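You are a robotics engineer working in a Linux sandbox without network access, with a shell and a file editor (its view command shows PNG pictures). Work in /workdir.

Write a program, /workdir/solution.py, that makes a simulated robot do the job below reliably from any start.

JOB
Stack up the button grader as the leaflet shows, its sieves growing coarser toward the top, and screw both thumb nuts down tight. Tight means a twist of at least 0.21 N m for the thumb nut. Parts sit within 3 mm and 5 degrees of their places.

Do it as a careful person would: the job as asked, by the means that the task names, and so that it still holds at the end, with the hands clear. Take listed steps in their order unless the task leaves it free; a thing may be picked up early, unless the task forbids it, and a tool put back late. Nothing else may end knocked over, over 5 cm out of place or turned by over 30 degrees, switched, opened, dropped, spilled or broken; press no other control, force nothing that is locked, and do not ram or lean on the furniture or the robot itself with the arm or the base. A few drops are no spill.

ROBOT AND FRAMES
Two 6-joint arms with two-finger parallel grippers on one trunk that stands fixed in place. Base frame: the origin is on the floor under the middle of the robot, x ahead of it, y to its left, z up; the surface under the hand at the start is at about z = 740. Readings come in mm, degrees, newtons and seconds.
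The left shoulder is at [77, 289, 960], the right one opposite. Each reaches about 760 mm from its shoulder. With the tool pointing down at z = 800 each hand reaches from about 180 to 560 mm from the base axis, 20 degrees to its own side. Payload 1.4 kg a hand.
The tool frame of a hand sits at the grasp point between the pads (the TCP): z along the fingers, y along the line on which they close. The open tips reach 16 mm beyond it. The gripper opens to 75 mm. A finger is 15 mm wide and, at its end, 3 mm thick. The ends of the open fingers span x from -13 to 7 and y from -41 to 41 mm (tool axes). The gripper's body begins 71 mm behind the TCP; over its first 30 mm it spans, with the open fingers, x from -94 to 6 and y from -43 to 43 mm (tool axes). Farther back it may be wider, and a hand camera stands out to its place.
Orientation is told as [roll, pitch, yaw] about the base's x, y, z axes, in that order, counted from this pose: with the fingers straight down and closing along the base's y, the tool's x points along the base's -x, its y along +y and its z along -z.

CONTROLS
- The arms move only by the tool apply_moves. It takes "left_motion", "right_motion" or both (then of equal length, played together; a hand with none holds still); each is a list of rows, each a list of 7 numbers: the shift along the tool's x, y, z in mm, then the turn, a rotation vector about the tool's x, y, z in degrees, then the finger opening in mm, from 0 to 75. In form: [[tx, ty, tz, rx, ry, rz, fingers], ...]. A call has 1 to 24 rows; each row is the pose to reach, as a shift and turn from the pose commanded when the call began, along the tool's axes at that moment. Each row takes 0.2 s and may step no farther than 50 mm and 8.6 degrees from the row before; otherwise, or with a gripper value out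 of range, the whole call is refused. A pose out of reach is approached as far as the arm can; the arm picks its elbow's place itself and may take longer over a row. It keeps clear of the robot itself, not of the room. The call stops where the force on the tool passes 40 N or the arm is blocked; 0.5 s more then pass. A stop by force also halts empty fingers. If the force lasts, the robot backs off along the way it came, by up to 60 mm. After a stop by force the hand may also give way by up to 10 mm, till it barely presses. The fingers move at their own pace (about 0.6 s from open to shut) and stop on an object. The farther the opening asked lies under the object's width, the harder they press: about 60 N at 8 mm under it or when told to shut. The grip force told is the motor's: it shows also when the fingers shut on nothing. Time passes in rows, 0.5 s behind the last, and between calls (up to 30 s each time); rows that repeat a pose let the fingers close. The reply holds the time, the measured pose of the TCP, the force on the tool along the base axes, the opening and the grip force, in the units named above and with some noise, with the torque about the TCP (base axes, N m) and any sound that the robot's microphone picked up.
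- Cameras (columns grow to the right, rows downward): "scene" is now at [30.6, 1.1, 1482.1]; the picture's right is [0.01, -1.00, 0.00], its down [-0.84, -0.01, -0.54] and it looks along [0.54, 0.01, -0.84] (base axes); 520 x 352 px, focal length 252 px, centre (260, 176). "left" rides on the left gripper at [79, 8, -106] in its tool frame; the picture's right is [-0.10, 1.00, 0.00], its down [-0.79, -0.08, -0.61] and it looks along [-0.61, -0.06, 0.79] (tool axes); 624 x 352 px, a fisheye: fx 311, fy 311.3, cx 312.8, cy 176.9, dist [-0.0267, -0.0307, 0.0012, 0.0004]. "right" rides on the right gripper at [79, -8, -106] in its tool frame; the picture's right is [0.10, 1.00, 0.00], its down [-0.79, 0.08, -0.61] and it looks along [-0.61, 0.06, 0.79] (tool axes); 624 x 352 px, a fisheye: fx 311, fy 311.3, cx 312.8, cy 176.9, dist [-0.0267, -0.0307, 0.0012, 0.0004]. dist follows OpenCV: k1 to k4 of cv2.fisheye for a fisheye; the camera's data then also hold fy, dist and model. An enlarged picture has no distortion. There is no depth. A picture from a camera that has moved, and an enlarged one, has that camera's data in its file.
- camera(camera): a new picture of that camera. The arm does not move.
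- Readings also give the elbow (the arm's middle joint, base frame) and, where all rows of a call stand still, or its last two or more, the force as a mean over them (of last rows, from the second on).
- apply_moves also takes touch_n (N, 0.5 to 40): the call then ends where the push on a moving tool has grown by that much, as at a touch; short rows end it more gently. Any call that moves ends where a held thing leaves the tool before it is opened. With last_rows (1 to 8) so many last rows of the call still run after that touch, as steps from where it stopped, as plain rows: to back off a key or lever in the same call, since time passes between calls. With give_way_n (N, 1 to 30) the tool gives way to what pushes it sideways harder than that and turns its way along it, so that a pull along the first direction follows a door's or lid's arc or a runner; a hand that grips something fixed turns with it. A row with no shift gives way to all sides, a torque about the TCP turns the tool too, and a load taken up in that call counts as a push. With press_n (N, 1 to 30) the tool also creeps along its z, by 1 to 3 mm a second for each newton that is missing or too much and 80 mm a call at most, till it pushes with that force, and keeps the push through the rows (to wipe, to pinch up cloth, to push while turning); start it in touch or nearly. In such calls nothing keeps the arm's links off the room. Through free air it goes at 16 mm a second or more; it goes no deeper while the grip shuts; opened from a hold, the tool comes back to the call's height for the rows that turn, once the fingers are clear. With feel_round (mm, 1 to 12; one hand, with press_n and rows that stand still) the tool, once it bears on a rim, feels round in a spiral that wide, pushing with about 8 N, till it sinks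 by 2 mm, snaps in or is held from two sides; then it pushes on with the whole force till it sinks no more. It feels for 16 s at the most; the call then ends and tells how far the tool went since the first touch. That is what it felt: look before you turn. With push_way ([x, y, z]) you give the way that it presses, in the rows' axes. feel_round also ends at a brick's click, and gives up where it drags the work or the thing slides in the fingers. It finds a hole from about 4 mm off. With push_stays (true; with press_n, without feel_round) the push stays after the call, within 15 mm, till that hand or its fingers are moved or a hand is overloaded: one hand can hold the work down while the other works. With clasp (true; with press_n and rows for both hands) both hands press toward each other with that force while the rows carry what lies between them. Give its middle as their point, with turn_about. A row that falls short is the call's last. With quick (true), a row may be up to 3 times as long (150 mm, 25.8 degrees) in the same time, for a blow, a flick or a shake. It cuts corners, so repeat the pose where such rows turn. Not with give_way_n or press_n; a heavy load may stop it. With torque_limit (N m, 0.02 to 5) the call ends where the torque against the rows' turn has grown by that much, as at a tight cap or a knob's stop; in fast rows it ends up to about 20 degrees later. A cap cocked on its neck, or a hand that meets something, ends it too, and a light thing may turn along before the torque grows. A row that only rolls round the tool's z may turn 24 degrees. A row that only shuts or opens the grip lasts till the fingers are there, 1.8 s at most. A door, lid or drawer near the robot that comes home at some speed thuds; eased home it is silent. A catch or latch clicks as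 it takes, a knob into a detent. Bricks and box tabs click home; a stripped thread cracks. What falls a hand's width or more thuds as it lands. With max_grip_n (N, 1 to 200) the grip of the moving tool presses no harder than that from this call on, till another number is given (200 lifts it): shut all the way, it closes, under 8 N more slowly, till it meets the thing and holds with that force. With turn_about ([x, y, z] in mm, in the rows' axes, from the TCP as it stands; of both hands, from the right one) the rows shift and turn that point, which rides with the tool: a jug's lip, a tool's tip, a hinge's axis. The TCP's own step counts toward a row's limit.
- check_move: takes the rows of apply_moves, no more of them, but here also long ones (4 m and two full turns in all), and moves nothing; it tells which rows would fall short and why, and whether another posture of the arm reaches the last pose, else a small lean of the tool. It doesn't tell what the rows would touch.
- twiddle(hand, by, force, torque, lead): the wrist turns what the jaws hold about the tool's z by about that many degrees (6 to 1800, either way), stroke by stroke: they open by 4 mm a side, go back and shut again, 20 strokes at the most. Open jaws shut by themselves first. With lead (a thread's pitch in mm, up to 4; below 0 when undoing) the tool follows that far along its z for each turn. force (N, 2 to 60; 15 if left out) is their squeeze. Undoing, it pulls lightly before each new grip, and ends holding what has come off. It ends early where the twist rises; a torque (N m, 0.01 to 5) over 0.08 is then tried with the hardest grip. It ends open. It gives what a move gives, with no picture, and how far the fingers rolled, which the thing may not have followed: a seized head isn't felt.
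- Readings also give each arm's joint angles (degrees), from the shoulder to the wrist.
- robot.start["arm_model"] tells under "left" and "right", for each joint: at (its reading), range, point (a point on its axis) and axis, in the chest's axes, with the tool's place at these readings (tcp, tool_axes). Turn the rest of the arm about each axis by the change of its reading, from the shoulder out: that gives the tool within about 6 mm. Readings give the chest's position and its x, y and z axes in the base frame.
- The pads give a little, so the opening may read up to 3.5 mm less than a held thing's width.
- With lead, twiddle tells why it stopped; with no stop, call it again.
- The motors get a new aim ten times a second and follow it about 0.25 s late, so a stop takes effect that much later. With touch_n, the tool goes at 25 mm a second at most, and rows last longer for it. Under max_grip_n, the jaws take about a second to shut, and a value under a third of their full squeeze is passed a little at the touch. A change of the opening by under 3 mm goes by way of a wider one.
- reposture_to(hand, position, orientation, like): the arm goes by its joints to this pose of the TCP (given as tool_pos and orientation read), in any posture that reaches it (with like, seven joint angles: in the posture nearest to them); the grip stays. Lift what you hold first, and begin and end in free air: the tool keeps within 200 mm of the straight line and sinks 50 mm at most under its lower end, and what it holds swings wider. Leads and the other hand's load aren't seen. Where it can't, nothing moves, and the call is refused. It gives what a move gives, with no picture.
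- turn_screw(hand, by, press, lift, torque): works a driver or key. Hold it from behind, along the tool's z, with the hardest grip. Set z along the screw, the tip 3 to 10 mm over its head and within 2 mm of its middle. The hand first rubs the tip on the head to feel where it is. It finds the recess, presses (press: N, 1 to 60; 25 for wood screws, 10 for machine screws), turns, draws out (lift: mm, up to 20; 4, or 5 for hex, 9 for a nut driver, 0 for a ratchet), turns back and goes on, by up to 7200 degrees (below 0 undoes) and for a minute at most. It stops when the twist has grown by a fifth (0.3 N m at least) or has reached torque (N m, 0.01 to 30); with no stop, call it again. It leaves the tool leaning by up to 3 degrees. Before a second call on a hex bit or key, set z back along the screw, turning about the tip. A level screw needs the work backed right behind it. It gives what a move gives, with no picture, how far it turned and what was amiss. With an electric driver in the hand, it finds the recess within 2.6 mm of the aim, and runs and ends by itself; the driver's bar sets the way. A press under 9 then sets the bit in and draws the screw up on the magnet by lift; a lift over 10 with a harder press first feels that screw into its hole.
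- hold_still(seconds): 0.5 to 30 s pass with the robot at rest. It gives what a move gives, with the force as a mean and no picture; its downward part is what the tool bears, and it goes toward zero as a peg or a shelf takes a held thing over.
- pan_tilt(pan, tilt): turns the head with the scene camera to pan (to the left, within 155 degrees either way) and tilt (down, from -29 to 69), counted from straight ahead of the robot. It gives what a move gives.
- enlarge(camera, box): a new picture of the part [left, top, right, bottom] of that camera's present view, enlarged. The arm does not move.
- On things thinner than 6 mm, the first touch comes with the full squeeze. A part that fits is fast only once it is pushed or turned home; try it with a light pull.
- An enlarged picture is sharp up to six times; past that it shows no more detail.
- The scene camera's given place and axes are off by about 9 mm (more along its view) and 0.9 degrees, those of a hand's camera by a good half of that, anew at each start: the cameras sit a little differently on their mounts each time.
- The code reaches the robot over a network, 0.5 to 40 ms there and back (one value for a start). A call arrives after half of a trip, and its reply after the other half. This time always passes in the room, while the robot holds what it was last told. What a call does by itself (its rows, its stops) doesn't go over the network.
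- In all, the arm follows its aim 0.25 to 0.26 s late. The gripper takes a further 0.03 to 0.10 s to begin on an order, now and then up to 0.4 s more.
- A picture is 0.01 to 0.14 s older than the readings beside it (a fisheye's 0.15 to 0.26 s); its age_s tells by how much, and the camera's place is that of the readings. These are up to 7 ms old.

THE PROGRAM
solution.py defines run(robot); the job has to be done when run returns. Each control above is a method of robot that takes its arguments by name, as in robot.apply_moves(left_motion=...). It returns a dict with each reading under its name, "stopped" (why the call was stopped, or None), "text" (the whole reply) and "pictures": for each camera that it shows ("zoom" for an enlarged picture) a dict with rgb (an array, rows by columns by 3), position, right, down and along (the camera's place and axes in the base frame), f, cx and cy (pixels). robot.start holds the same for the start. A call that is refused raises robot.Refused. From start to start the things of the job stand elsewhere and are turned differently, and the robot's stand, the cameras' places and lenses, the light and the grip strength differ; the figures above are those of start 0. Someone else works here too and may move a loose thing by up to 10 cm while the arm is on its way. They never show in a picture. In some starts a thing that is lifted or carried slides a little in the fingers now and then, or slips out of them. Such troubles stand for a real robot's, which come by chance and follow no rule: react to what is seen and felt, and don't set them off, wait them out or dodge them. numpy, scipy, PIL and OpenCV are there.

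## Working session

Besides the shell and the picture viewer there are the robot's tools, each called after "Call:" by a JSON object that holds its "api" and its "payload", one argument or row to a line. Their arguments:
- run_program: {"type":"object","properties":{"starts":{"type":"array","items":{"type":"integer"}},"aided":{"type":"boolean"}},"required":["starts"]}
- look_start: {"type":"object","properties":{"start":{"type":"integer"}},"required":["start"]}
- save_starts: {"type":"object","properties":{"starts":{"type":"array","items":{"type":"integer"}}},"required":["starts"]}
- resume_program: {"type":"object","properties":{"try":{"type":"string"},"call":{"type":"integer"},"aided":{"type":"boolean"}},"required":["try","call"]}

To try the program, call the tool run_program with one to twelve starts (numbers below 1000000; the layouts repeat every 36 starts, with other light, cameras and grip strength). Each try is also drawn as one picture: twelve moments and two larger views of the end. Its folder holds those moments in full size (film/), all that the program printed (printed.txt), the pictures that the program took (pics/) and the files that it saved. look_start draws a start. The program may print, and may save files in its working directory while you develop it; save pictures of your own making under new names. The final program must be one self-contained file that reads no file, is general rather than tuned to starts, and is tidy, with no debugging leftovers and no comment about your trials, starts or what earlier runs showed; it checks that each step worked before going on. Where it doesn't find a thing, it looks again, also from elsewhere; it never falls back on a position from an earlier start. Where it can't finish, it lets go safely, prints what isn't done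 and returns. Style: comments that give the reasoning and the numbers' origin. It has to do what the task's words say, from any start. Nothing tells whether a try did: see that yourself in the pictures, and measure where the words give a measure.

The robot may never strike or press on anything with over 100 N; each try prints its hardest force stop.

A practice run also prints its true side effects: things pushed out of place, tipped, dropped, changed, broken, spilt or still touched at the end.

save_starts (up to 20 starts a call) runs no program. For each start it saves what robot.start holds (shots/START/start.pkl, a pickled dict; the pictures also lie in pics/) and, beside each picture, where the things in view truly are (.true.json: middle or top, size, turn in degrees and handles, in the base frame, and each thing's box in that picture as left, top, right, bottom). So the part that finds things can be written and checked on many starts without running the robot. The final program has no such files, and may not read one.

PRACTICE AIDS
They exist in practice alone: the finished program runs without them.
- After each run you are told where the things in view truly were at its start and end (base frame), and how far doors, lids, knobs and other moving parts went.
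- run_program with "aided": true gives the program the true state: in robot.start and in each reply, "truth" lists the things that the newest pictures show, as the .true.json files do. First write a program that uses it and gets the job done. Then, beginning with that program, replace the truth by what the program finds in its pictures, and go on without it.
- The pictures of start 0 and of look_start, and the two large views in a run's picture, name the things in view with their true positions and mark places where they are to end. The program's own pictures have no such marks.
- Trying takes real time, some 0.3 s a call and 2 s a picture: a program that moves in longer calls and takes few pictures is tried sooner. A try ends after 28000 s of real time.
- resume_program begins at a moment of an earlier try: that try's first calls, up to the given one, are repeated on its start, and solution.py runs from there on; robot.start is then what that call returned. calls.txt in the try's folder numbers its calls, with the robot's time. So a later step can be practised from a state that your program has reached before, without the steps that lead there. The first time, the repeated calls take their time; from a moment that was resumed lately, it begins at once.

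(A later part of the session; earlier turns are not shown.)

```bash
cd /workdir/dev/src; cat 30_eyes.py
```

```text
# ------------------------------------------------------------------------------------ seeing

# A pixel's tone is (log red/green, log blue/green, log brightness) less the same for the table's
# wood, which cancels each camera's cast and gain. In pictures of the parts, the hues of a paint
# lie along a short line: (one end, other end, radius, darkest, brightest). Black plastic has a
# second look where its flanks mirror the wood.
PAINTS = {'pink': [((0.42, 0.38), (0.8, 0.78), 0.16, -1.4, 0.4)],
          'purple': [((0, 0.5), (0, 0.92), 0.13, -1.4, 0.4)],
          'teal': [((-0.45, 0.02), (-1.35, 0.12), 0.11, -1.5, 0.3)],
          'orange': [((0.2, -0.33), (0.33, -1.05), 0.14, -1.4, 0.5)],
          'brass': [((0.05, -0.45), (0.13, -0.85), 0.19, -1.4, 0.7)],
          'grey': [((-0.21, 0.25), (-0.18, 0.22), 0.09, -0.6, 0.8)],
          'white': [((-0.19, 0.23), (-0.15, 0.19), 0.09, -0.25, 0.8)],
          'green': [((-0.42, 0.2), (-0.21, 0.08), 0.08, -1.7, -0.15)],
          'dark': [((-0.19, 0.27), (-0.1, 0.14), 0.09, -3, -0.55),
                   ((-0.1, 0.14), (0, 0), 0.08, -3, -1.15)],
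          'wood': [((-0.02, 0.02), (0.03, -0.03), 0.08, -0.6, 0.6)]}
GOOD_FIT = 0.5      # share of an outline on edges: true fits give about 0.85, false ones 0.3
FIRM_FIT = 0.68     # the same after a search among all edges, which lifts false ones to 0.55
SIZE_DOUBT = 0.35   # by so much a blurred rim may seem too wide or too narrow
SLIDE = np.array([2.5, 0.4, 2.5, 0.8, 3, 0.8])      # between the pads, a part moves along them
NUDGE = sliding(1.5, 1.0)                           # so far the work on it may shift the base

# The table is mapped in cells of 2 mm over all that the hands can reach.
CELL = 2.0
GRID = np.stack(np.meshgrid(np.arange(160, 800, CELL), np.arange(-540, 540, CELL),
                            indexing='ij'), axis=-1)


def camera_pose(picture):
    left, _, right = np.linalg.svd(np.c_[picture['right'], picture['down'], picture['along']])
    return pose(picture['position'], left @ right)


def sample(layer, pixels, blend=cv2.INTER_LINEAR, border=cv2.BORDER_REPLICATE):
    pixels = pixels.astype(np.float32)
    return cv2.remap(layer, pixels[..., 0], pixels[..., 1], blend, borderMode=border)


class Camera(Frame):
    def __init__(self, belief, name, picture, parent, value, sigma):
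        super().__init__(belief, parent, value, sigma)
        self.name, self.wood = name, None
        self.focal, self.size = picture['f'], np.array(picture['rgb'].shape[1::-1])
        self.fisheye = picture.get('model') == 'fisheye'

    def box(self, points):
        """The part of the plain picture that holds the points, at most six times enlarged.

        A fisheye's comes back square, and coarse if it takes in the picture's outer sixths.
        """
        local = carry(inverse(self.pose()), points)
        off_axis = np.arctan2(length(local[:, :2]), local[:, 2]).clip(0, 1.2)
        radius = self.focal * (off_axis if self.fisheye else np.tan(off_axis))
        reach = self.size / [3 if self.fisheye else 2, 2]
        pixels = (unit(local[:, :2]) * radius[:, None]).clip(-reach, reach)
        half = np.maximum(np.ptp(pixels, axis=0), self.size / 6) / 2
        half = np.minimum(half.max(), reach) if self.fisheye else half
        middle = ((pixels.min(0) + pixels.max(0)) / 2).clip(half - reach, reach - half)
        return np.r_[self.size / 2 + middle - half, self.size / 2 + middle + half].tolist()


class Sight:
    """One enlarged, and so undistorted, picture."""

    def __init__(self, picture, camera):
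        self.camera, self.focal = camera, picture['f']
        self.centre = np.array([picture['cx'], picture['cy']]) - 0.5
        self.image = cv2.GaussianBlur(picture['rgb'].astype(np.float32), (0, 0), 0.8)
        self.size = np.array(self.image.shape[1::-1])
        log = np.log(self.image + 12)
        tone = np.dstack([log[..., 0] - log[..., 1], log[..., 2] - log[..., 1], log.mean(-1)])
        if camera.wood is None:
            camera.wood = self.find_wood(tone[::4, ::4].reshape(-1, 3))
        self.tone, self.layers = tone - camera.wood, {}

    @staticmethod
    def find_wood(tones):
        """Close in on the commonest tone near that of pale wood under white light."""
        wood = np.float32([0.2, -0.28, 4.9])
        for radius in (0.2, 0.14, 0.1, 0.07):
            near = (length(tones[:, :2] - wood[:2]) < radius) & (tones[:, 2] > 4.2)
            if near.mean() > 0.05:
                wood = np.median(tones[near], axis=0)
                wood[2] = np.quantile(tones[near, 2], 0.75)     # some of it lies in shadow
        return wood

    def painted(self, colour):
        """From 0 to 1, how well each pixel matches a paint."""
        if colour not in self.layers:
            layer, light = np.float32(0), self.tone[..., 2]
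            for start, end, radius, darkest, brightest in PAINTS[colour]:
                hue, line = self.tone[..., :2] - np.float32(start), np.float32(end) - start
                along = np.clip(hue @ line / (line @ line), 0, 1)
                match = np.minimum(1.5 - length(hue - along[..., None] * line) / radius,
                                   1 + np.minimum(light - darkest, brightest - light) / 0.2)
                layer = np.maximum(layer, match.clip(0, 1))
            self.layers[colour] = np.float32(layer)
        return self.layers[colour]

    def pixels(self, local):
        return self.centre + self.focal * local[..., :2] / np.maximum(local[..., 2:], 1e-3)

    def from_above(self, colour, height):
        """A paint's matches laid out on the table's grid, for things of that height."""
        points = np.dstack([GRID, np.full(GRID.shape[:2], TABLE + height)])
        pixels = self.pixels(carry(inverse(self.camera.pose()), points)).clip(-9, 2000)
        return sample(self.painted(colour), pixels, border=cv2.BORDER_CONSTANT)


class Outline:
    """Where a picture should show a thing's edges, and how they move with the thing."""

    def __init__(self, sight, thing, scene):
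        self.sight, self.thing, shape = sight, thing, thing.shape
        self.held = isinstance(thing.parent, Gripper)
        place = thing.pose()
        self.seen = inverse(sight.camera.pose()) @ place
        eye = inverse(self.seen)[:3, 3]
        self.scale = sight.focal / length(eye)                  # pixels to the mm
        self.fine = max(2, round(0.7 * self.scale))             # flutes and bevels are that big
        points, ways = shape.edges(eye, max(9 / self.scale, 1.0))
        rays = eye - points
        side = unit(np.cross(ways, rays))
        outward = (pierced(shape.painted, points - 0.3 * side, rays, -9, 9, 0).astype(int)
                   - pierced(shape.painted, points + 0.3 * side, rays, -9, 9, 0))
        side[outward < 0] *= -1
        local = carry(self.seen, points)
        pixels = sight.pixels(local)
        keep = (local[:, 2] > 30) & ((pixels > 3) & (pixels < sight.size - 4)).all(1)
        keep &= ~pierced(shape.solids, points, rays, 0, 1, 0.25)
        for other, other_place in scene:
            if other is not thing and keep.any():
                keep[keep] = ~self.hidden(points[keep], eye, other, inverse(other_place) @ place)
        self.border = outward[keep] != 0                        # paint on one side only
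        self.in_view = self.border.sum() / max(1, (outward != 0).sum())
        across = (side[keep] @ self.seen[:3, :3].T)[:, :2]
        self.pixels, self.normals = pixels[keep], unit(across)
        gain = sight.focal / (local[keep, 2] * length(across))
        # Columns: the thing's six moves, then a swelling of its border by glare and blur.
        self.slopes = np.c_[gain[:, None] * side[keep],
                            gain[:, None] * np.radians(np.cross(points, side))[keep], self.border]

    @staticmethod
    def hidden(points, eye, other, into):
        points, eye = carry(into, points), carry(into, [eye])[0]
        rays, shape = eye - points, other.shape
        if isinstance(other, Part):
            if not Tube(0, shape.radius, 0, shape.height).pierced(points, rays, 0, 1, 0).any():
                return np.zeros(len(points), bool)
            return pierced(shape.solids, points, rays, 0, 1, 0.25)
        return pierced(shape.solids, points, rays, 0, 1, -1.5)  # fingers are known less well

    def scan(self, reach):
        """Across each point in half pixels: the steps, the paint, the slope and its peaks."""
        steps = np.arange(-reach - 3, reach + 3.01, 0.5)
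        lines = self.pixels[:, None] + steps[:, None] * self.normals[:, None]
        tones = sample(self.sight.image, lines, cv2.INTER_CUBIC)
        slope = length(tones[:, 7:-3] - tones[:, 3:-7]) / 2
        middle = slope[:, 1:-1]
        peak = (middle >= slope[:, :-2]) & (middle > slope[:, 2:]) & (middle > 1.5)
        return (steps[6:-6], sample(self.sight.painted(self.thing.shape.colour), lines), slope,
                peak * middle / (middle + 5))

    def likeliest_move(self, sigma):
        """The move that brings most points onto edges of any colour, and what share it gains.

        Random moves are tried, then ever smaller changes to the best of them.
        """
        steps, _, _, peaks = self.scan(50)
        near = np.max([np.roll(peaks, k, 1) * math.exp(-(k / self.fine / 1.5) ** 2)
                       for k in range(-3 * self.fine, 3 * self.fine + 1)], axis=0)

        def merit(moves):
            index = (2 * (moves @ self.slopes[:, :6].T - steps[0])).round().clip(0, len(steps) - 1)
            return (near[np.arange(len(near)), index.astype(int)].mean(1)
                    - 0.004 * ((moves / sigma) ** 2).sum(1))
        dice, best = np.random.default_rng(0), np.zeros((30, 6))
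        for share in (1, 0.4, 0.2, 0.1, 0.05):
            moves = np.r_[best, best.repeat(100, 0) + share * sigma * dice.normal(size=(3000, 6))]
            best = moves[np.argsort(-merit(moves))[:30]]
        return best[0], -np.diff(merit(best[0] * [[1], [0]]))[0]

    def search(self, reach):
        """Find the picture's edge near each point: its offset and how much to trust it.

        From far off only a step out of the thing's paint counts; from close by any edge does.
        """
        steps, paint, slope, peaks = self.scan(reach)
        step_out = np.clip(paint[:, 1:-11] - paint[:, 11:-1], 0, 1)
        close = reach <= self.fine + 1
        strength = peaks * np.where(self.border[:, None] & (not self.held),
                                    step_out + 0.15 * close, 0.4 * close)
        rows = np.arange(len(peaks))
        best = (strength * np.exp(-(steps / reach) ** 2)).argmax(1)
        before, top, after = (slope[rows, best + k] for k in range(3))
        self.trust = strength[rows, best]
        self.offsets = steps[best] + np.clip(
            0.25 * (before - after) / np.minimum(before - 2 * top + after, -1e-6), -0.5, 0.5)
        self.inside = paint[:, :paint.shape[1] // 2].max(1)

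    def score(self):
        """The share of the outline that lies on edges; less if the paint inside is wrong.

        A bar that has been pushed lengthwise still fits with its long sides. So the share is
        taken for that shift of the thing which the edges vouch for least.
        """
        if len(self.pixels) < 10:
            return 0.0
        self.search(self.fine)
        hit = (self.trust > 0) & (abs(self.offsets) < 0.7 * self.fine)
        if self.held:
            return hit.mean()
        weights = np.where(self.border, 1, 0.55)            # inner edges are often too faint
        shifts = self.slopes[:, :2] * weights[:, None]
        floor = 0.02 * (shifts ** 2).sum() * np.eye(2)      # a shift that hardly shows is no loss
        share = eigvalsh((shifts.T * hit) @ shifts + hit.mean() * floor, shifts.T @ shifts + floor)
        return min(share[0], self.paint() + 0.3)

    def paint(self):
        """After a search: the share of the border that has the right paint inside."""
        telling = self.border.sum() >= max(10, len(self.border) / 5)
        return (self.inside[self.border] > 0.25).mean() if telling else 1.0

    def contrast(self, reach):
        """For every shift of up to reach quarter-size pixels: paint inside less paint outside."""
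        small = cv2.resize(self.sight.painted(self.thing.shape.colour), None, fx=0.25, fy=0.25,
                           interpolation=cv2.INTER_AREA)
        small = np.pad(small, reach + 4, mode='edge')
        total = np.zeros((2 * reach + 1,) * 2)
        for sign in (1, -1):
            spots = (self.pixels - sign * 7 * self.normals)[self.border]
            for x, y in ((spots + 0.5) // 4 + 4).astype(int):
                total += sign * small[y:y + 2 * reach + 1, x:x + 2 * reach + 1]
        return total

    def relief(self):
        """The share of the border with the paint inside and not outside; less if most is hidden."""
        return self.contrast(0).sum() / max(1, self.border.sum()) * min(1, 2 * self.in_view - 0.5)


Fit = namedtuple('Fit', 'score shape belief')


class Eyes:
    """Takes pictures and corrects the belief by them."""

    def __init__(self, robot, belief, parts):
        self.robot, self.belief, self.parts = robot, belief, parts
        self.grippers, self.table, self.clear = [], None, None
        self.credit = np.ones(GRID.shape[:2])

    def shoot(self, camera, points):
        reply = self.robot.enlarge(camera=camera.name, box=camera.box(points))
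        return Sight(reply['pictures']['zoom'], camera)

    @staticmethod
    def around(parts, margin):
        """The corners of a box about each part."""
        return np.vstack([carry(part.pose(), box_about(part.shape, margin)) for part in parts])

    def outlines(self, sight, things):
        scene = [(other, other.pose()) for other in self.parts if other.known]
        scene += [(hand, hand.pose()) for hand in self.grippers]
        return [Outline(sight, thing, scene) for thing in things]

    def doubt(self, sight, outlines):
        """How the belief's errors move each thing before the camera, and the covariance of that.

        To it comes what no belief explains: shapes true to a tenth of a millimetre, borders that
        swell or shrink by some tenths of a pixel, and so a doubt in the distance that size tells.
        """
        camera, links, noises = sight.camera.jacobian(), [], []
        for line in outlines:
            links += [line.thing.jacobian() - transfer(line.seen) @ camera, 0 * camera[:1]]
            depth = np.r_[inverse(line.seen)[:3, 3] * SIZE_DOUBT / line.thing.shape.radius, 0, 0, 0]
            noises += [np.diag(loose(0.08, 0.1) ** 2) + np.outer(depth, depth),
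                       0.4 ** 2 + (0.12 * line.scale) ** 2]
        link = np.vstack(links)
        return link, link @ self.belief.cov @ link.T + block_diag(*noises)

    def absorb(self, sight, things, guess=None):
        """An iterated Kalman update by the things' edges; gives each thing's score.

        With a guess at the first thing's error, only the edges close to that guess count.
        """
        belief, unsure = self.belief, 1.0
        saved, error = belief.save(), np.zeros(len(self.belief.cov))
        if guess is not None:
            error[things[0].slots], unsure = guess, 0.0
            belief.restore(saved, error)
        for round_ in range(10):
            outlines = [line for line in self.outlines(sight, things) if len(line.pixels)]
            if not outlines:
                belief.restore(saved)
                return dict.fromkeys(things, 0.0)
            link, spread = self.doubt(sight, outlines)
            slopes = block_diag(*(line.slopes for line in outlines))
            owner = np.repeat(np.arange(len(outlines)), [len(line.pixels) for line in outlines])
            blur = np.sqrt(((slopes @ spread) * slopes).sum(1))
            blur = np.array([np.quantile(blur[owner == k], 0.9) for k in range(len(outlines))])
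            fine = np.array([line.fine for line in outlines])
            reach = np.maximum(fine, np.clip(3 * blur, 3, 30) * unsure).round()
            if unsure == 1 and round_ == 0 and blur.min() > 5:
                # Too unsure to tell edges apart: first slide all outlines together.
                cells = int(min(3.5 * blur.max(), 160) / 4)
                total = sum(line.contrast(cells) for line in outlines)
                slide = 4 * (np.array(np.unravel_index(total.argmax(), total.shape))[::-1] - cells)
                offsets = np.concatenate([line.normals @ slide for line in outlines])
                trust, reach = np.ones(len(offsets)), np.full(len(outlines), 200.0)
            else:
                for line, far in zip(outlines, reach):
                    line.search(far)
                offsets = np.concatenate([line.offsets for line in outlines])
                trust = np.concatenate([line.trust for line in outlines])
                unsure *= 0.64
            prior, moves = -link @ error, np.zeros(len(spread))
            for narrow in (1.2, 0.6, 0.36, 0.24, 0.2):      # outliers count less and less
                miss = (offsets - slopes @ moves) / np.maximum(0.8, narrow * reach[owner])
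                weight = trust / (1 + miss ** 2) ** 2 / np.clip(0.15 * reach[owner], 0.5, 8) ** 2
                facts = slopes.T @ (weight[:, None] * slopes)
                blend = np.linalg.inv(np.eye(len(spread)) + facts @ spread)
                pull = blend @ (slopes.T @ (weight * offsets) - facts @ prior)
                moves = prior + spread @ pull
            error = saved[1] @ link.T @ pull
            belief.restore(saved, error)
            if round_ >= 2 and (reach == fine).all() and abs(slopes @ moves).mean() < 0.3:
                break
        cov = belief.cov - belief.cov @ link.T @ blend @ facts @ link @ belief.cov
        belief.cov = (cov + cov.T) / 2
        return {line.thing: line.score() for line in self.outlines(sight, things)}

    def recover(self, sight, part):
        """Fit a part afresh that is not quite where it should be; keep the fit if it is good."""
        saved = self.belief.save()
        for shift, angle in ((3, 3), (12, 8)):
            part.loosen(sliding(shift, angle) if part.parent is None else loose(shift / 2, angle))
            if self.absorb(sight, [part])[part] >= FIRM_FIT:
                return True
            self.belief.restore(saved)
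        return False

    def follow(self, sight, line, sigma):
        """Fit a part that may have moved by about sigma, by edges alone, as metal mirrors."""
        part, saved, fits = line.thing, self.belief.save(), []
        for size in (1, 0.5, 2):
            move, gain = line.likeliest_move(size * sigma)
            part.loosen(sigma / 20 + abs(move) * (gain > 0.1))
            fits.append((self.absorb(sight, [part], move)[part], self.belief.save()))
            self.belief.restore(saved)
            if fits[-1][0] > 0.85:
                break
        score, fit = max(fits, key=lambda fit: fit[0])
        if score >= FIRM_FIT:
            self.belief.restore(fit)
        return score >= FIRM_FIT

    def study(self, sight, wanted=()):
        """Fit all that a picture should show well enough; tells for each part if it fitted."""
        found, shown = {}, {}
        for line in self.outlines(sight, [part for part in self.parts if part.known]):
            part, enough = line.thing, line.border.sum() >= 10
            if part.shape is BASE and len(line.pixels) >= 30:      # its rods alone will do
                found[part] = self.follow(sight, line, NUDGE)
            if enough and line.held:
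                found[part] = self.follow(sight, line, SLIDE)
            elif enough and (line.in_view > 0.2 or part in wanted) and not found.get(part):
                shown[part] = line
        things, saved = list(shown), self.belief.save()
        scores = self.absorb(sight, things)
        fitted = [thing for thing in things if scores[thing] >= GOOD_FIT]
        if len(fitted) < len(things):
            self.belief.restore(saved)
            self.absorb(sight, fitted)
        for part, line in shown.items():
            found[part] = part in fitted
            if not (found[part] or part.seated) and (part in wanted or line.in_view > 0.6):
                found[part] = self.recover(sight, part)
                if not found[part] and part.parent is None and line.in_view > 0.6:
                    line.search(3)
                    part.known = line.paint() > 0.3     # else it has gone
        return found

    def map_table(self, sights):
        """Mark the bare wood, and as the table all that the largest stretch of it spans."""
        wood = np.max([sight.from_above('wood', 0) for sight in sights], axis=0)
        self.clear = cv2.blur(wood, (3, 3)) > 0.4
        broad = cv2.morphologyEx(np.uint8(self.clear), cv2.MORPH_OPEN, np.ones((9, 9)))
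        _, labels, sizes, _ = cv2.connectedComponentsWithStats(broad)
        if len(sizes) < 2:
            raise Trouble('the table is not to be seen')
        spots = cv2.findNonZero(np.uint8(labels == 1 + sizes[1:, cv2.CC_STAT_AREA].argmax()))
        self.table = cv2.fillConvexPoly(0 * broad, cv2.convexHull(spots), 1) > 0

    @staticmethod
    def stencil(part, yaw):
        """A part's painted top and a strip around it, as weights on the table's grid."""
        span = np.arange(-62, 63) * CELL
        spots = np.stack(np.meshgrid(span, span, indexing='ij'), -1)
        out = footprint(part, spin(yaw), spots)
        rim = 8 if 'sieve' in part.name else 99                 # the wood shows through a mesh
        inner, outer = (out < 0) & (out > -rim), (out > 6) & (out < 16)
        return np.float32(inner / inner.sum() - outer / outer.sum())

    def candidates(self, part, sights):
        """The likeliest places for a part that no known part takes up, best first."""
        shape, eye = part.shape.upright, sights[0].camera.pose()[:3, 3]
        height = {BASE: 13, LID: 10, NUT: 17}.get(shape, shape.height)

        def layer(colour, z):
            return np.max([sight.from_above(colour, z) for sight in sights], axis=0)

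        def weighed(picture, stencil):
            return cv2.filter2D(picture, -1, stencil, borderType=cv2.BORDER_REPLICATE)

        paint, wood = layer(shape.colour, height), layer('wood', 0)
        yaws = range(0, 180, 10) if shape in (BASE, BAR) else [0]
        stencils = [self.stencil(part, yaw) for yaw in yaws]
        # Leaflets and shadows match some paints too, but they do not have wood all round them.
        match = np.array([weighed(paint, stencil)
                          * np.clip(-1.5 * weighed(wood, stencil.clip(None, 0)), 0.2, 1)
                          for stencil in stencils])
        match *= self.credit * cv2.dilate(np.uint8(self.table), np.ones((21, 21)))
        if shape is LID:        # its black knob tells it from the pan
            match = (match + np.minimum(match, cv2.blur(layer('dark', 24), (7, 7)))) / 2
        for other in self.parts:
            if other.known and on_table(other.pose()):
                match[:, footprint(other) < min(shape.radius, 16) - 6] = 0
        for _ in range(7):
            k, i, j = np.unravel_index(match.argmax(), match.shape)
            if match[k, i, j] < 0.15:
                return
            place = pose([*GRID[i, j], TABLE]) @ spin(yaws[k])
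            # What stands high, like the lid's knob on the stack, seems to lie on the table behind.
            top = carry(place, [[0, 0, height]])
            if shape is BASE or not any(Outline.hidden(top, eye, other, inverse(other.pose()))
                                        for other in self.parts if other.seated):
                yield place
            match[:, footprint(part, place) < 14] = 0

    def trials(self, part, place, sight):
        """Fits of a part near a place on the table, in every way that it may lie there."""
        saved, upright = self.belief.save(), part.shape.upright
        for shape in [upright, *(FALLEN[upright] if part.maybe_fallen else [])]:
            fallen, part.shape = shape is not upright, shape
            for yaw in range(0, 360, 30) if fallen and shape.faces else [0]:
                part.put(None, place @ spin(yaw), sliding(6, 12 if fallen else 6))
                score = self.absorb(sight, [part])[part]
                if upright in FALLEN:
                    # So small an outline fits clutter by chance, so its paint must stand out too.
                    # The mean of both shares is over 0.65 for true fits, under 0.55 for false ones.
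                    score = (score + self.outlines(sight, [part])[0].relief()) / 2 - 0.08
                yield Fit(score - 0.02 * fallen, shape, self.belief.save())
                self.belief.restore(saved)
        part.shape = upright

    def settle(self, part, views):
        """Try places in turn, each with its picture, till one fits firmly; keep the best fit."""
        best = None
        for place, sight in views:
            fits = list(self.trials(part, place, sight))
            NOTE('settle', part.name, place[:2, 3], LIES(fits))
            fit = max(fits, key=lambda fit: fit.score)
            # The likelier places come first, so a later one has to be clearly better.
            if fit.score >= (best.score + 0.15 if best else GOOD_FIT):
                best = fit
                if fit.score >= FIRM_FIT:
                    break
        part.known = best is not None
        if best:
            part.shape, part.dismissed = best.shape, False
            self.belief.restore(best.belief)

    def dismiss(self, part):
        """Forget where a part is, and from now on trust less in what seems to lie there."""
        part.known, part.dismissed = False, True
        self.credit[footprint(part) < 10] /= 2

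    def find(self, part, sights):
        """Try the likely places of a part and its last one, each in a close picture."""
        last, places = part.pose(), list(self.candidates(part, sights))
        if last[2, 3]:          # it has been seen before
            part.maybe_fallen = part.shape.upright in FALLEN
            places += [] if part.dismissed else [levelled(last)]
        # The base's two rods must not be taken for each other.
        places = [place @ spin(180 * (place[:3, 0] @ last[:3, 0] < 0)) for place in places]
        corners = box_about(part.shape, 25)
        self.settle(part, ((place, self.shoot(sights[0].camera, carry(place, corners)))
                           for place in places))


def box_about(shape, margin):
    x, y = shape.radius + margin, (16 if shape is BAR else shape.radius) + margin
    return list(itertools.product((-x, x), (-y, y), (-margin / 2, shape.height + margin / 2)))


def footprint(part, place=None, points=GRID, spread=False):
    """How far spots on the table lie outside a part's ground plan.

    With spread the plan takes in what the part hides from the scene camera, some 0.6 of its
    height behind it.
    """
    place = part.pose() if place is None else place
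    if spread:
        behind = 0.6 * min(part.shape.height, 35) * unit(place[:2, 3])
        return np.minimum(footprint(part, place, points), footprint(part, place, points - behind))
    local = (points - place[:2, 3]) @ place[:2, :2]
    if part.shape in (BASE, BAR):
        over = abs(local) - ([85, 57.5] if part.shape is BASE else [83, 16])
        return length(over.clip(0)) + over.max(-1).clip(None, 0)
    return length(local) - part.shape.radius
```

```bash
cd /workdir/dev/src; cat 40_arm.py
```

```text
# ---------------------------------------------------------------------------------- the arms

JOINTS = [0, 1, 3, 4, 5, 6]     # of the seven readings, the third is no joint
# Measured per joint, shoulder to wrist, in degrees: how far the command must lead before the
# joint gives, the middle of that dead band, how much a stop scatters, and half the play between
# motor and link. Each 100 mm of lever that the gripper's weight has adds droop and friction.
# The stiffness is in N m a degree.
FRICTION = np.array([0.23, 0.48, 0.54, 0.59, 0.41, 0.28])
BIAS = np.array([0, -0.11, -0.1, 0.06, 0.06, 0])
SCATTER = np.array([0.06, 0.2, 0.33, 0.3, 0.13, 0.12])
PLAY = np.array([0.15, 0.04, 0.025, 0.06, 0.08, 0.04])
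DROOP = np.array([0, 0.14, -0.1, 0.5, 0.8, 0])
LOAD_FRICTION = np.array([0, 0.1, 0, 0, 0, 0])
STIFFNESS = np.radians([80, 80, 80, 5, 5, 5])
EASY = np.array([0, 30, 90, 30, 90, 0.0])       # mid-range posture, elbow up


class Chain:
    """The arm as its readings have it, for many postures at once."""

    def __init__(self, model, chest):
        self.axes = unit(np.array(model['axis'])[JOINTS])
        self.points = np.array(model['point'])[JOINTS] + chest
        self.zero, self.limits = np.array(model['at'])[JOINTS], np.array(model['range'])[JOINTS].T
        left, _, right = np.linalg.svd(np.array(model['tool_axes']).T)
        self.tool = pose(np.add(model['tcp'], chest), left @ right)
        self.screws = np.zeros((6, 4, 4))
        for screw, axis, point in zip(self.screws, self.axes, self.points):
            screw[:3, :3], screw[:3, 3] = skew(axis), np.cross(point, axis)

    def unfold(self, angles):
        """The tool's pose, and each joint's axis with a point on it."""
        swing = np.radians(angles - self.zero)[..., None, None]
        steps = (np.eye(4) + np.sin(swing) * self.screws
                 + (1 - np.cos(swing)) * (self.screws @ self.screws))
        for k in range(1, 6):
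            steps[..., k, :, :] = steps[..., k - 1, :, :] @ steps[..., k, :, :]
        return (steps[..., 5, :, :] @ self.tool, (steps[..., :3, :3] @ self.axes[..., None])[..., 0],
                carry(steps, self.points[:, None])[..., 0, :])

    def forward(self, angles):
        """The tool's pose, and how it shifts and turns for a degree of each joint."""
        tool, axes, points = self.unfold(angles)
        arms = tool[..., None, :3, 3] - points
        return tool, np.swapaxes(np.concatenate([np.radians(np.cross(axes, arms)), axes], -1),
                                 -1, -2)

    def solve(self, goals, seed=None):
        """Joint angles for each pose by damped Newton steps; NaN where there are none."""
        angles = np.tile(EASY if seed is None else seed, (len(goals), 1))
        if seed is None:
            wrist = carry(goals, [[-44, 0, -168]])[:, 0] - self.points[0]
            angles[:, 0] = self.axes[0, 2] * np.degrees(np.arctan2(wrist[:, 1], wrist[:, 0]))
        busy = np.arange(len(goals))
        for _ in range(30):
            tool, slopes = self.forward(angles[busy])
            miss, back = gap(tool, goals[busy]), np.swapaxes(slopes, 1, 2)
            step = np.linalg.solve(back @ slopes + 1e-3 * np.eye(6), back @ miss[..., None])[..., 0]
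            step *= np.minimum(1, 20 / (abs(step).max(1, keepdims=True) + 1e-9))
            # Under 16 degrees the elbow would flip over.
            angles[busy] = np.maximum(angles[busy] + step, [-400, -400, 16, -400, 1, -400])
            busy = busy[abs(miss).max(1) > 2e-3]
            if not len(busy):
                break
        angles[busy] = np.nan
        return angles

    def strain(self, angles):
        """A cost for postures near the joints' ends, a straight elbow or a folded wrist."""
        room = np.minimum(angles - self.limits[0], self.limits[1] - angles).min(-1)
        room = np.minimum(room, angles[..., 2] - 24)
        cost = (np.exp((12 - room.clip(0)) / 6) + ((angles[..., 4] - 90) / 55) ** 4
                + ((angles[..., 4] - 90) / 80) ** 2)
        return np.where(room > 6, cost, np.inf)


class Links:
    """The true end of an arm: its base sits askew, and its joints are offset, loose and droop.

    The spreads are those found by comparing hand pictures of the table with the readings.
    """

    def __init__(self, belief, chain):
        self.chain, self.shoulder = chain, pose(chain.points[0])
        self.root = Frame(belief, None, self.shoulder @ nudge([0, 0, -2, 0, -0.9, 0]),
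                          [9, 9, 3, 0.35, 0.5, 0.35])
        self.value = np.r_[np.zeros(6), PLAY, DROOP]
        belief.enrol(self, np.r_[0.8, 0.8, 0.8, 2.2, 2.2, 2.2, 0.01 + PLAY / 3,
                                 0, 0.1, 0.2, 0.35, 0.2, 0])
        self.motors, self.slack = chain.zero.copy(), np.zeros(6)

    @staticmethod
    def corrected(value, error):
        return value + error

    def play(self):
        return np.maximum(self.value[6:12], 0.005)

    def follow(self, motors):
        """A motor that turns back first crosses the play: slack runs from -1 to 1."""
        self.slack = np.clip(self.slack + (motors - self.motors) / self.play(), -1, 1)
        self.motors = motors

    def levers(self, angles):
        """The lever of the gripper's weight on each joint, in 100 mm."""
        tool, slopes = self.chain.forward(angles)
        weight = (tool[..., :3, :3] @ [-44, 0, -110])[..., None]
        rise = (np.degrees(slopes[..., 2, :]) + slopes[..., 3, :] * weight[..., 1, :]
                - slopes[..., 4, :] * weight[..., 0, :])
        return -rise / 100

    def bend(self, angles):
        return self.value[:6] + self.value[12:] * self.levers(angles)

    def angles(self):
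        return self.motors + self.bend(self.motors) - self.value[6:12] * self.slack

    def footing(self):
        return self.root.pose() @ inverse(self.shoulder)

    def pose(self):
        return self.footing() @ self.chain.forward(self.angles())[0]

    def jacobian(self):
        tool, slopes = self.chain.forward(self.angles())
        slopes = np.kron(np.eye(2), tool[:3, :3].T) @ slopes
        result = transfer(inverse(self.shoulder) @ tool) @ self.root.jacobian()
        result[:, self.slots] += np.c_[slopes, -slopes * self.slack,
                                       slopes * self.levers(self.motors)]
        return result


def balls_at(centres, radii):
    return np.concatenate([centres, np.broadcast_to(radii, centres.shape[:-1])[..., None]], -1)


def tool_reading(reply, name):
    axes = Rotation.from_euler('xyz', reply[name + '_orientation'], degrees=True).as_matrix()
    return pose(reply[name + '_tool_pos'], axes @ DOWN)


def line_between(start, end, pace):
    """Poses on a straight way, at most pace mm apart, that ease in at the end."""
    step = gap(start, end)
    far = max(length(step[:3]), 4 * length(step[3:]))       # 4 mm count as much as a degree
    marks, stride = [far], 2.0
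    while marks[-1] > stride + 1:
        marks.append(marks[-1] - stride)
        stride = min(pace, 2.5 * stride)
    return [shifted(start, step * mark / (far + 1e-9)) for mark in reversed(marks)]


class Servo:
    """Keeps track of the pose that the robot is told to hold, and of its joints' friction.

    Rows count from the commanded pose, which the robot never tells. So a Kalman filter of its
    own learns the error of that pose (six moves) and each joint's extra friction (six angles)
    from how the joints trail. Its spreads were fitted to recordings of free moves.
    """

    FRESH = np.diag(np.r_[loose(0.3, 0.3), 0.11 * FRICTION + 0.4 * LOAD_FRICTION] ** 2)
    DRIFT = np.diag(np.r_[loose(0.06, 0.01), np.zeros(6)] ** 2)
    STOP = np.diag(loose(0.33, 0.11) ** 2)

    def __init__(self, links, command):
        self.links, self.command = links, command
        self.way, self.extra, self.cov = np.ones(6), np.zeros(6), self.FRESH.copy()

    def fade(self, kept):
        """Keep only these shares of what has been learnt."""
        self.extra *= kept[6:]
        self.cov = self.FRESH + np.outer(kept, kept) * (self.cov - self.FRESH)

    def restart(self, command, moved):
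        self.command, self.way = command, np.where(abs(moved) > SCATTER, np.sign(moved), self.way)
        self.fade(np.repeat([0, 1], 6))

    def advance(self, command, moved):
        link = block_diag(transfer(inverse(self.command) @ command), np.eye(6))
        self.command, self.cov = command, link @ self.cov @ link.T + self.DRIFT
        self.fade(np.repeat([1, math.exp(-length(moved) / 150)], 6))

    def leads(self, angles):
        """For some postures in turn: the leads for friction and for play, which both depend on
        the way that a joint last moved, and which joints are still on the move at the end.
        """
        anchor, ways = self.links.angles(), []
        for posture in angles:
            change = posture - anchor
            self.way = np.where(change * self.way < -SCATTER / 3, -self.way, self.way)
            pressing = change * self.way > 0
            anchor = np.where(pressing, posture, anchor)
            ways.append(self.way)
        friction = FRICTION + LOAD_FRICTION * abs(self.links.levers(angles)) + self.extra
        return BIAS + ways * friction, ways * self.links.play(), pressing

    def learn(self, surplus, sliding):
        """A joint that slides trails by just its lead, and no joint trails by more."""
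        tool, slopes = self.links.chain.forward(self.links.motors)
        telling = sliding | (surplus * self.way > 0)
        to_joints = np.linalg.inv(np.kron(np.eye(2), tool[:3, :3].T) @ slopes)[telling]
        rows = np.c_[-to_joints, np.diag(self.way)[telling]]
        noise = to_joints @ self.STOP @ to_joints.T + np.diag(SCATTER[telling] ** 2 / 4)
        gain = self.cov @ rows.T @ np.linalg.inv(rows @ self.cov @ rows.T + noise)
        error = gain @ surplus[telling].clip(-1.5, 1.5)
        self.command, self.extra = self.command @ nudge(error[:6]), self.extra + error[6:]
        self.cov = self.cov - gain @ rows @ self.cov


class Gripper(Frame):
    """The fingers. As a parent, it holds a part."""

    shape = gripper(75.0)


class Arm:
    """One arm with its gripper and camera. Goals are true poses of the fingers."""

    WANDER = loose(0.5, 0.1)    # what the model of Links leaves unexplained between postures

    def __init__(self, robot, belief, name):
        self.robot, self.name, self.side = robot, name, 1 if name == 'left' else -1
        start = robot.start
        self.chain = Chain(start['arm_model'][name], start['chest position'])
        self.links = Links(belief, self.chain)
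        self.wander = Frame(belief, self.links, np.eye(4), self.WANDER)
        self.hand = Gripper(belief, self.wander, np.eye(4), loose(0.7, 0.25))
        self.servo, picture = Servo(self.links, tool_reading(start, name)), start['pictures'][name]
        self.camera = Camera(belief, name, picture, self.wander,
                             inverse(self.servo.command) @ camera_pose(picture),
                             [3.5, 3.5, 6.5, 0.4, 0.4, 0.4])
        self.opening, self.width, self.held, self.way_out = 75.0, 75.0, None, None
        self.berth, self.parked = pose([230, 470 * self.side, 990], aimed(40 * self.side, 0)), False

    def pose(self):
        return self.hand.pose()

    def outward(self, place):
        return unit((place[:3, 3] - self.chain.points[0]) * [1, 1, 0])

    def call(self, control, **arguments):
        reply = getattr(self.robot, control)(**arguments)
        # The pose is read more finely than the joint angles, so they are worked out from it.
        motors = np.array(reply[self.name + '_joint angles'])[JOINTS]
        exact = self.chain.solve(tool_reading(reply, self.name)[None], motors)[0]
        motors = exact if abs(exact - motors).max() < 0.5 else motors
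        travel = length(motors - self.links.motors)
        self.links.follow(motors)
        keep = math.exp(-travel / 40)
        self.wander.value = nudge(keep * gap(np.eye(4), self.wander.value))
        self.wander.loosen(self.WANDER * math.sqrt(1.01 - keep ** 2), keep)
        width = reply[self.name + '_width']
        if abs(width - self.width) > 0.4:
            self.hand.shape = gripper(max(width, 0.0))
        self.width, self.reply = width, reply
        return reply

    def reposture(self, goal, like):
        """Go by the joints to a pose as read. After it the commanded pose is known again."""
        angles = Rotation.from_matrix(goal[:3, :3] @ DOWN).as_euler('xyz', degrees=True)
        before = self.links.motors
        self.call('reposture_to', hand=self.name, position=goal[:3, 3].tolist(),
                  orientation=angles.tolist(), like=np.insert(like, 2, 0).tolist())
        self.servo.restart(goal, self.links.motors - before)

    def play_rows(self, aims, **limits):
        """Send commanded poses, in as many rows and calls as it takes."""
        self.parked, commands = False, [self.servo.command]
        for aim in aims:
            last, step = commands[-1], gap(commands[-1], aim)
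            count = int(max(length(step[:3]) / 45, length(step[3:]) / 8)) + 1    # a row's limits
            commands += [shifted(last, step * k / count) for k in range(1, count + 1)]
        for first in range(1, len(commands), 24):
            batch, before = np.array(commands[first:first + 24]), self.links.motors
            rows = [[*step, self.opening]
                    for step in gap(np.eye(4), inverse(self.servo.command) @ batch).tolist()]
            reply = self.call('apply_moves', **{self.name + '_motion': rows}, **limits)
            self.servo.advance(batch[-1], self.links.motors - before)
            if reply['stopped'] or 'out of reach' in reply['text']:
                self.servo.restart(tool_reading(reply, self.name), np.zeros(6))
                with suppress(self.robot.Refused):
                    self.reposture(self.servo.command, self.links.motors)
                if reply['stopped']:
                    raise Trouble(f"the {self.name} arm stopped: {reply['stopped']}")
                raise OutOfReach(f'the {self.name} arm fell short of a pose')

    def grip(self, opening, force=None):
        self.opening = float(opening)
        self.play_rows([self.servo.command], **({'max_grip_n': force} if force else {}))

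    def spans(self, width):
        """Whether the fingers are shut on something that thick; the pads give by up to 3.5 mm."""
        return self.opening == 0 and self.width > max(0.8, width - 4)

    def take(self, name, width, squeeze):
        before = self.opening
        self.grip(0, squeeze)
        if not self.spans(width) or self.width > before - 11:       # they have 14 mm of play
            raise Trouble(f'the fingers closed to {self.width} mm on the {name}')

    def angles_for(self, goals):
        tip = inverse(self.wander.value @ self.hand.value)
        return self.chain.solve(inverse(self.links.footing()) @ np.array(goals) @ tip)

    def poses_for(self, angles):
        tip = self.wander.value @ self.hand.value
        return self.links.footing() @ self.chain.forward(angles)[0] @ tip

    def forearm(self, angles):
        """Balls along the forearm, and round the wrist's motor, which touches at up to 57 mm."""
        joints = self.chain.unfold(angles)[2][..., 2:5, :]
        blend = np.array([(0.5, 0.5, 0), (0.25, 0.75, 0), (0, 1, 0), (0, 0, 1)])
        return balls_at(carry(self.links.footing(), blend @ joints), [45, 45, 45, 57])

    def give(self, angles, force):
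        """How far the joints yield when the hand bears its load and pushes through its middle."""
        tool, slopes = self.chain.forward(angles)
        force, middle = np.array(force, float), np.zeros(3)
        if self.held:
            force[2] += self.held.shape.handling.weight
            middle = carry(self.held.value, [[0, 0, self.held.shape.height / 2]])[0]
        moment = np.cross(tool[..., :3, :3] @ middle, force) / 1000
        return (np.degrees(force @ slopes[..., :3, :]) / 1000
                + (moment[..., None] * slopes[..., 3:, :]).sum(-2)) / STIFFNESS

    def drive(self, path, force=(0, 0, 0), free=True):
        """Follow true poses, one a row. Only moves through free air teach about the friction."""
        angles = self.angles_for(path)
        # With the elbow all but straight, the hand may be centimetres from where it is read.
        if not np.isfinite(angles).all() or angles[-1, 2] < 27:
            raise OutOfReach(f"a pose is out of the {self.name} arm's reach")
        leads, play, pressing = self.servo.leads(angles)
        leads += self.give(angles, force)
        aims = (angles - self.links.bend(angles) + play + leads).clip(
            self.chain.limits[0] + 0.5, self.chain.limits[1] - 0.5)
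        before = self.links.motors
        self.play_rows(self.chain.forward(aims)[0])
        if free:
            self.servo.learn(aims[-1] - leads[-1] - self.links.motors,
                             pressing & (abs(self.links.motors - before) > 2 * SCATTER))

    def go(self, goal, pace=15.0, **how):
        self.drive(line_between(self.pose(), goal, pace), **how)

    def sink(self, goal, height, **how):
        """Straight down to a goal from that high above it, slowly enough to get in line first."""
        self.drive([raised(goal, lift) for lift in np.linspace(height, 0, int(height / 3) + 2)],
                   **how)

    def land(self, goal, height, within):
        """Every stop scatters by about a millimetre, and more where joints have just turned back.

        So a stop that misses is not corrected on the spot: the hand comes down anew.
        """
        for attempt in range(3):
            if attempt:
                self.go(raised(goal, height + 4))
            self.sink(goal, height)
            miss = gap(self.pose(), goal)
            NOTE('    landed', miss)
            if length(miss[:3] * [1, 1, 0.5]) < within * (1 + attempt / 4):
                return

    def leave(self):
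        """Go back up the way that the hand came down, at first straight up."""
        if self.way_out is not None:
            start, top = self.pose(), self.way_out
            clear = raised(start, np.clip(top[2, 3] - start[2, 3], 0, 26))
            try:
                self.drive([*line_between(clear, start, 10)[-2::-1], *line_between(clear, top, 20)])
            except OutOfReach:      # close to its own stand the robot takes no small steps
                self.way_out = None
                self.drive([clear, top])
            self.way_out = None

    def park(self):
        """Beside the table, where the arm hides nothing from the scene camera."""
        self.reposture(self.berth, self.chain.solve(self.berth[None])[0])
        self.parked = True
```

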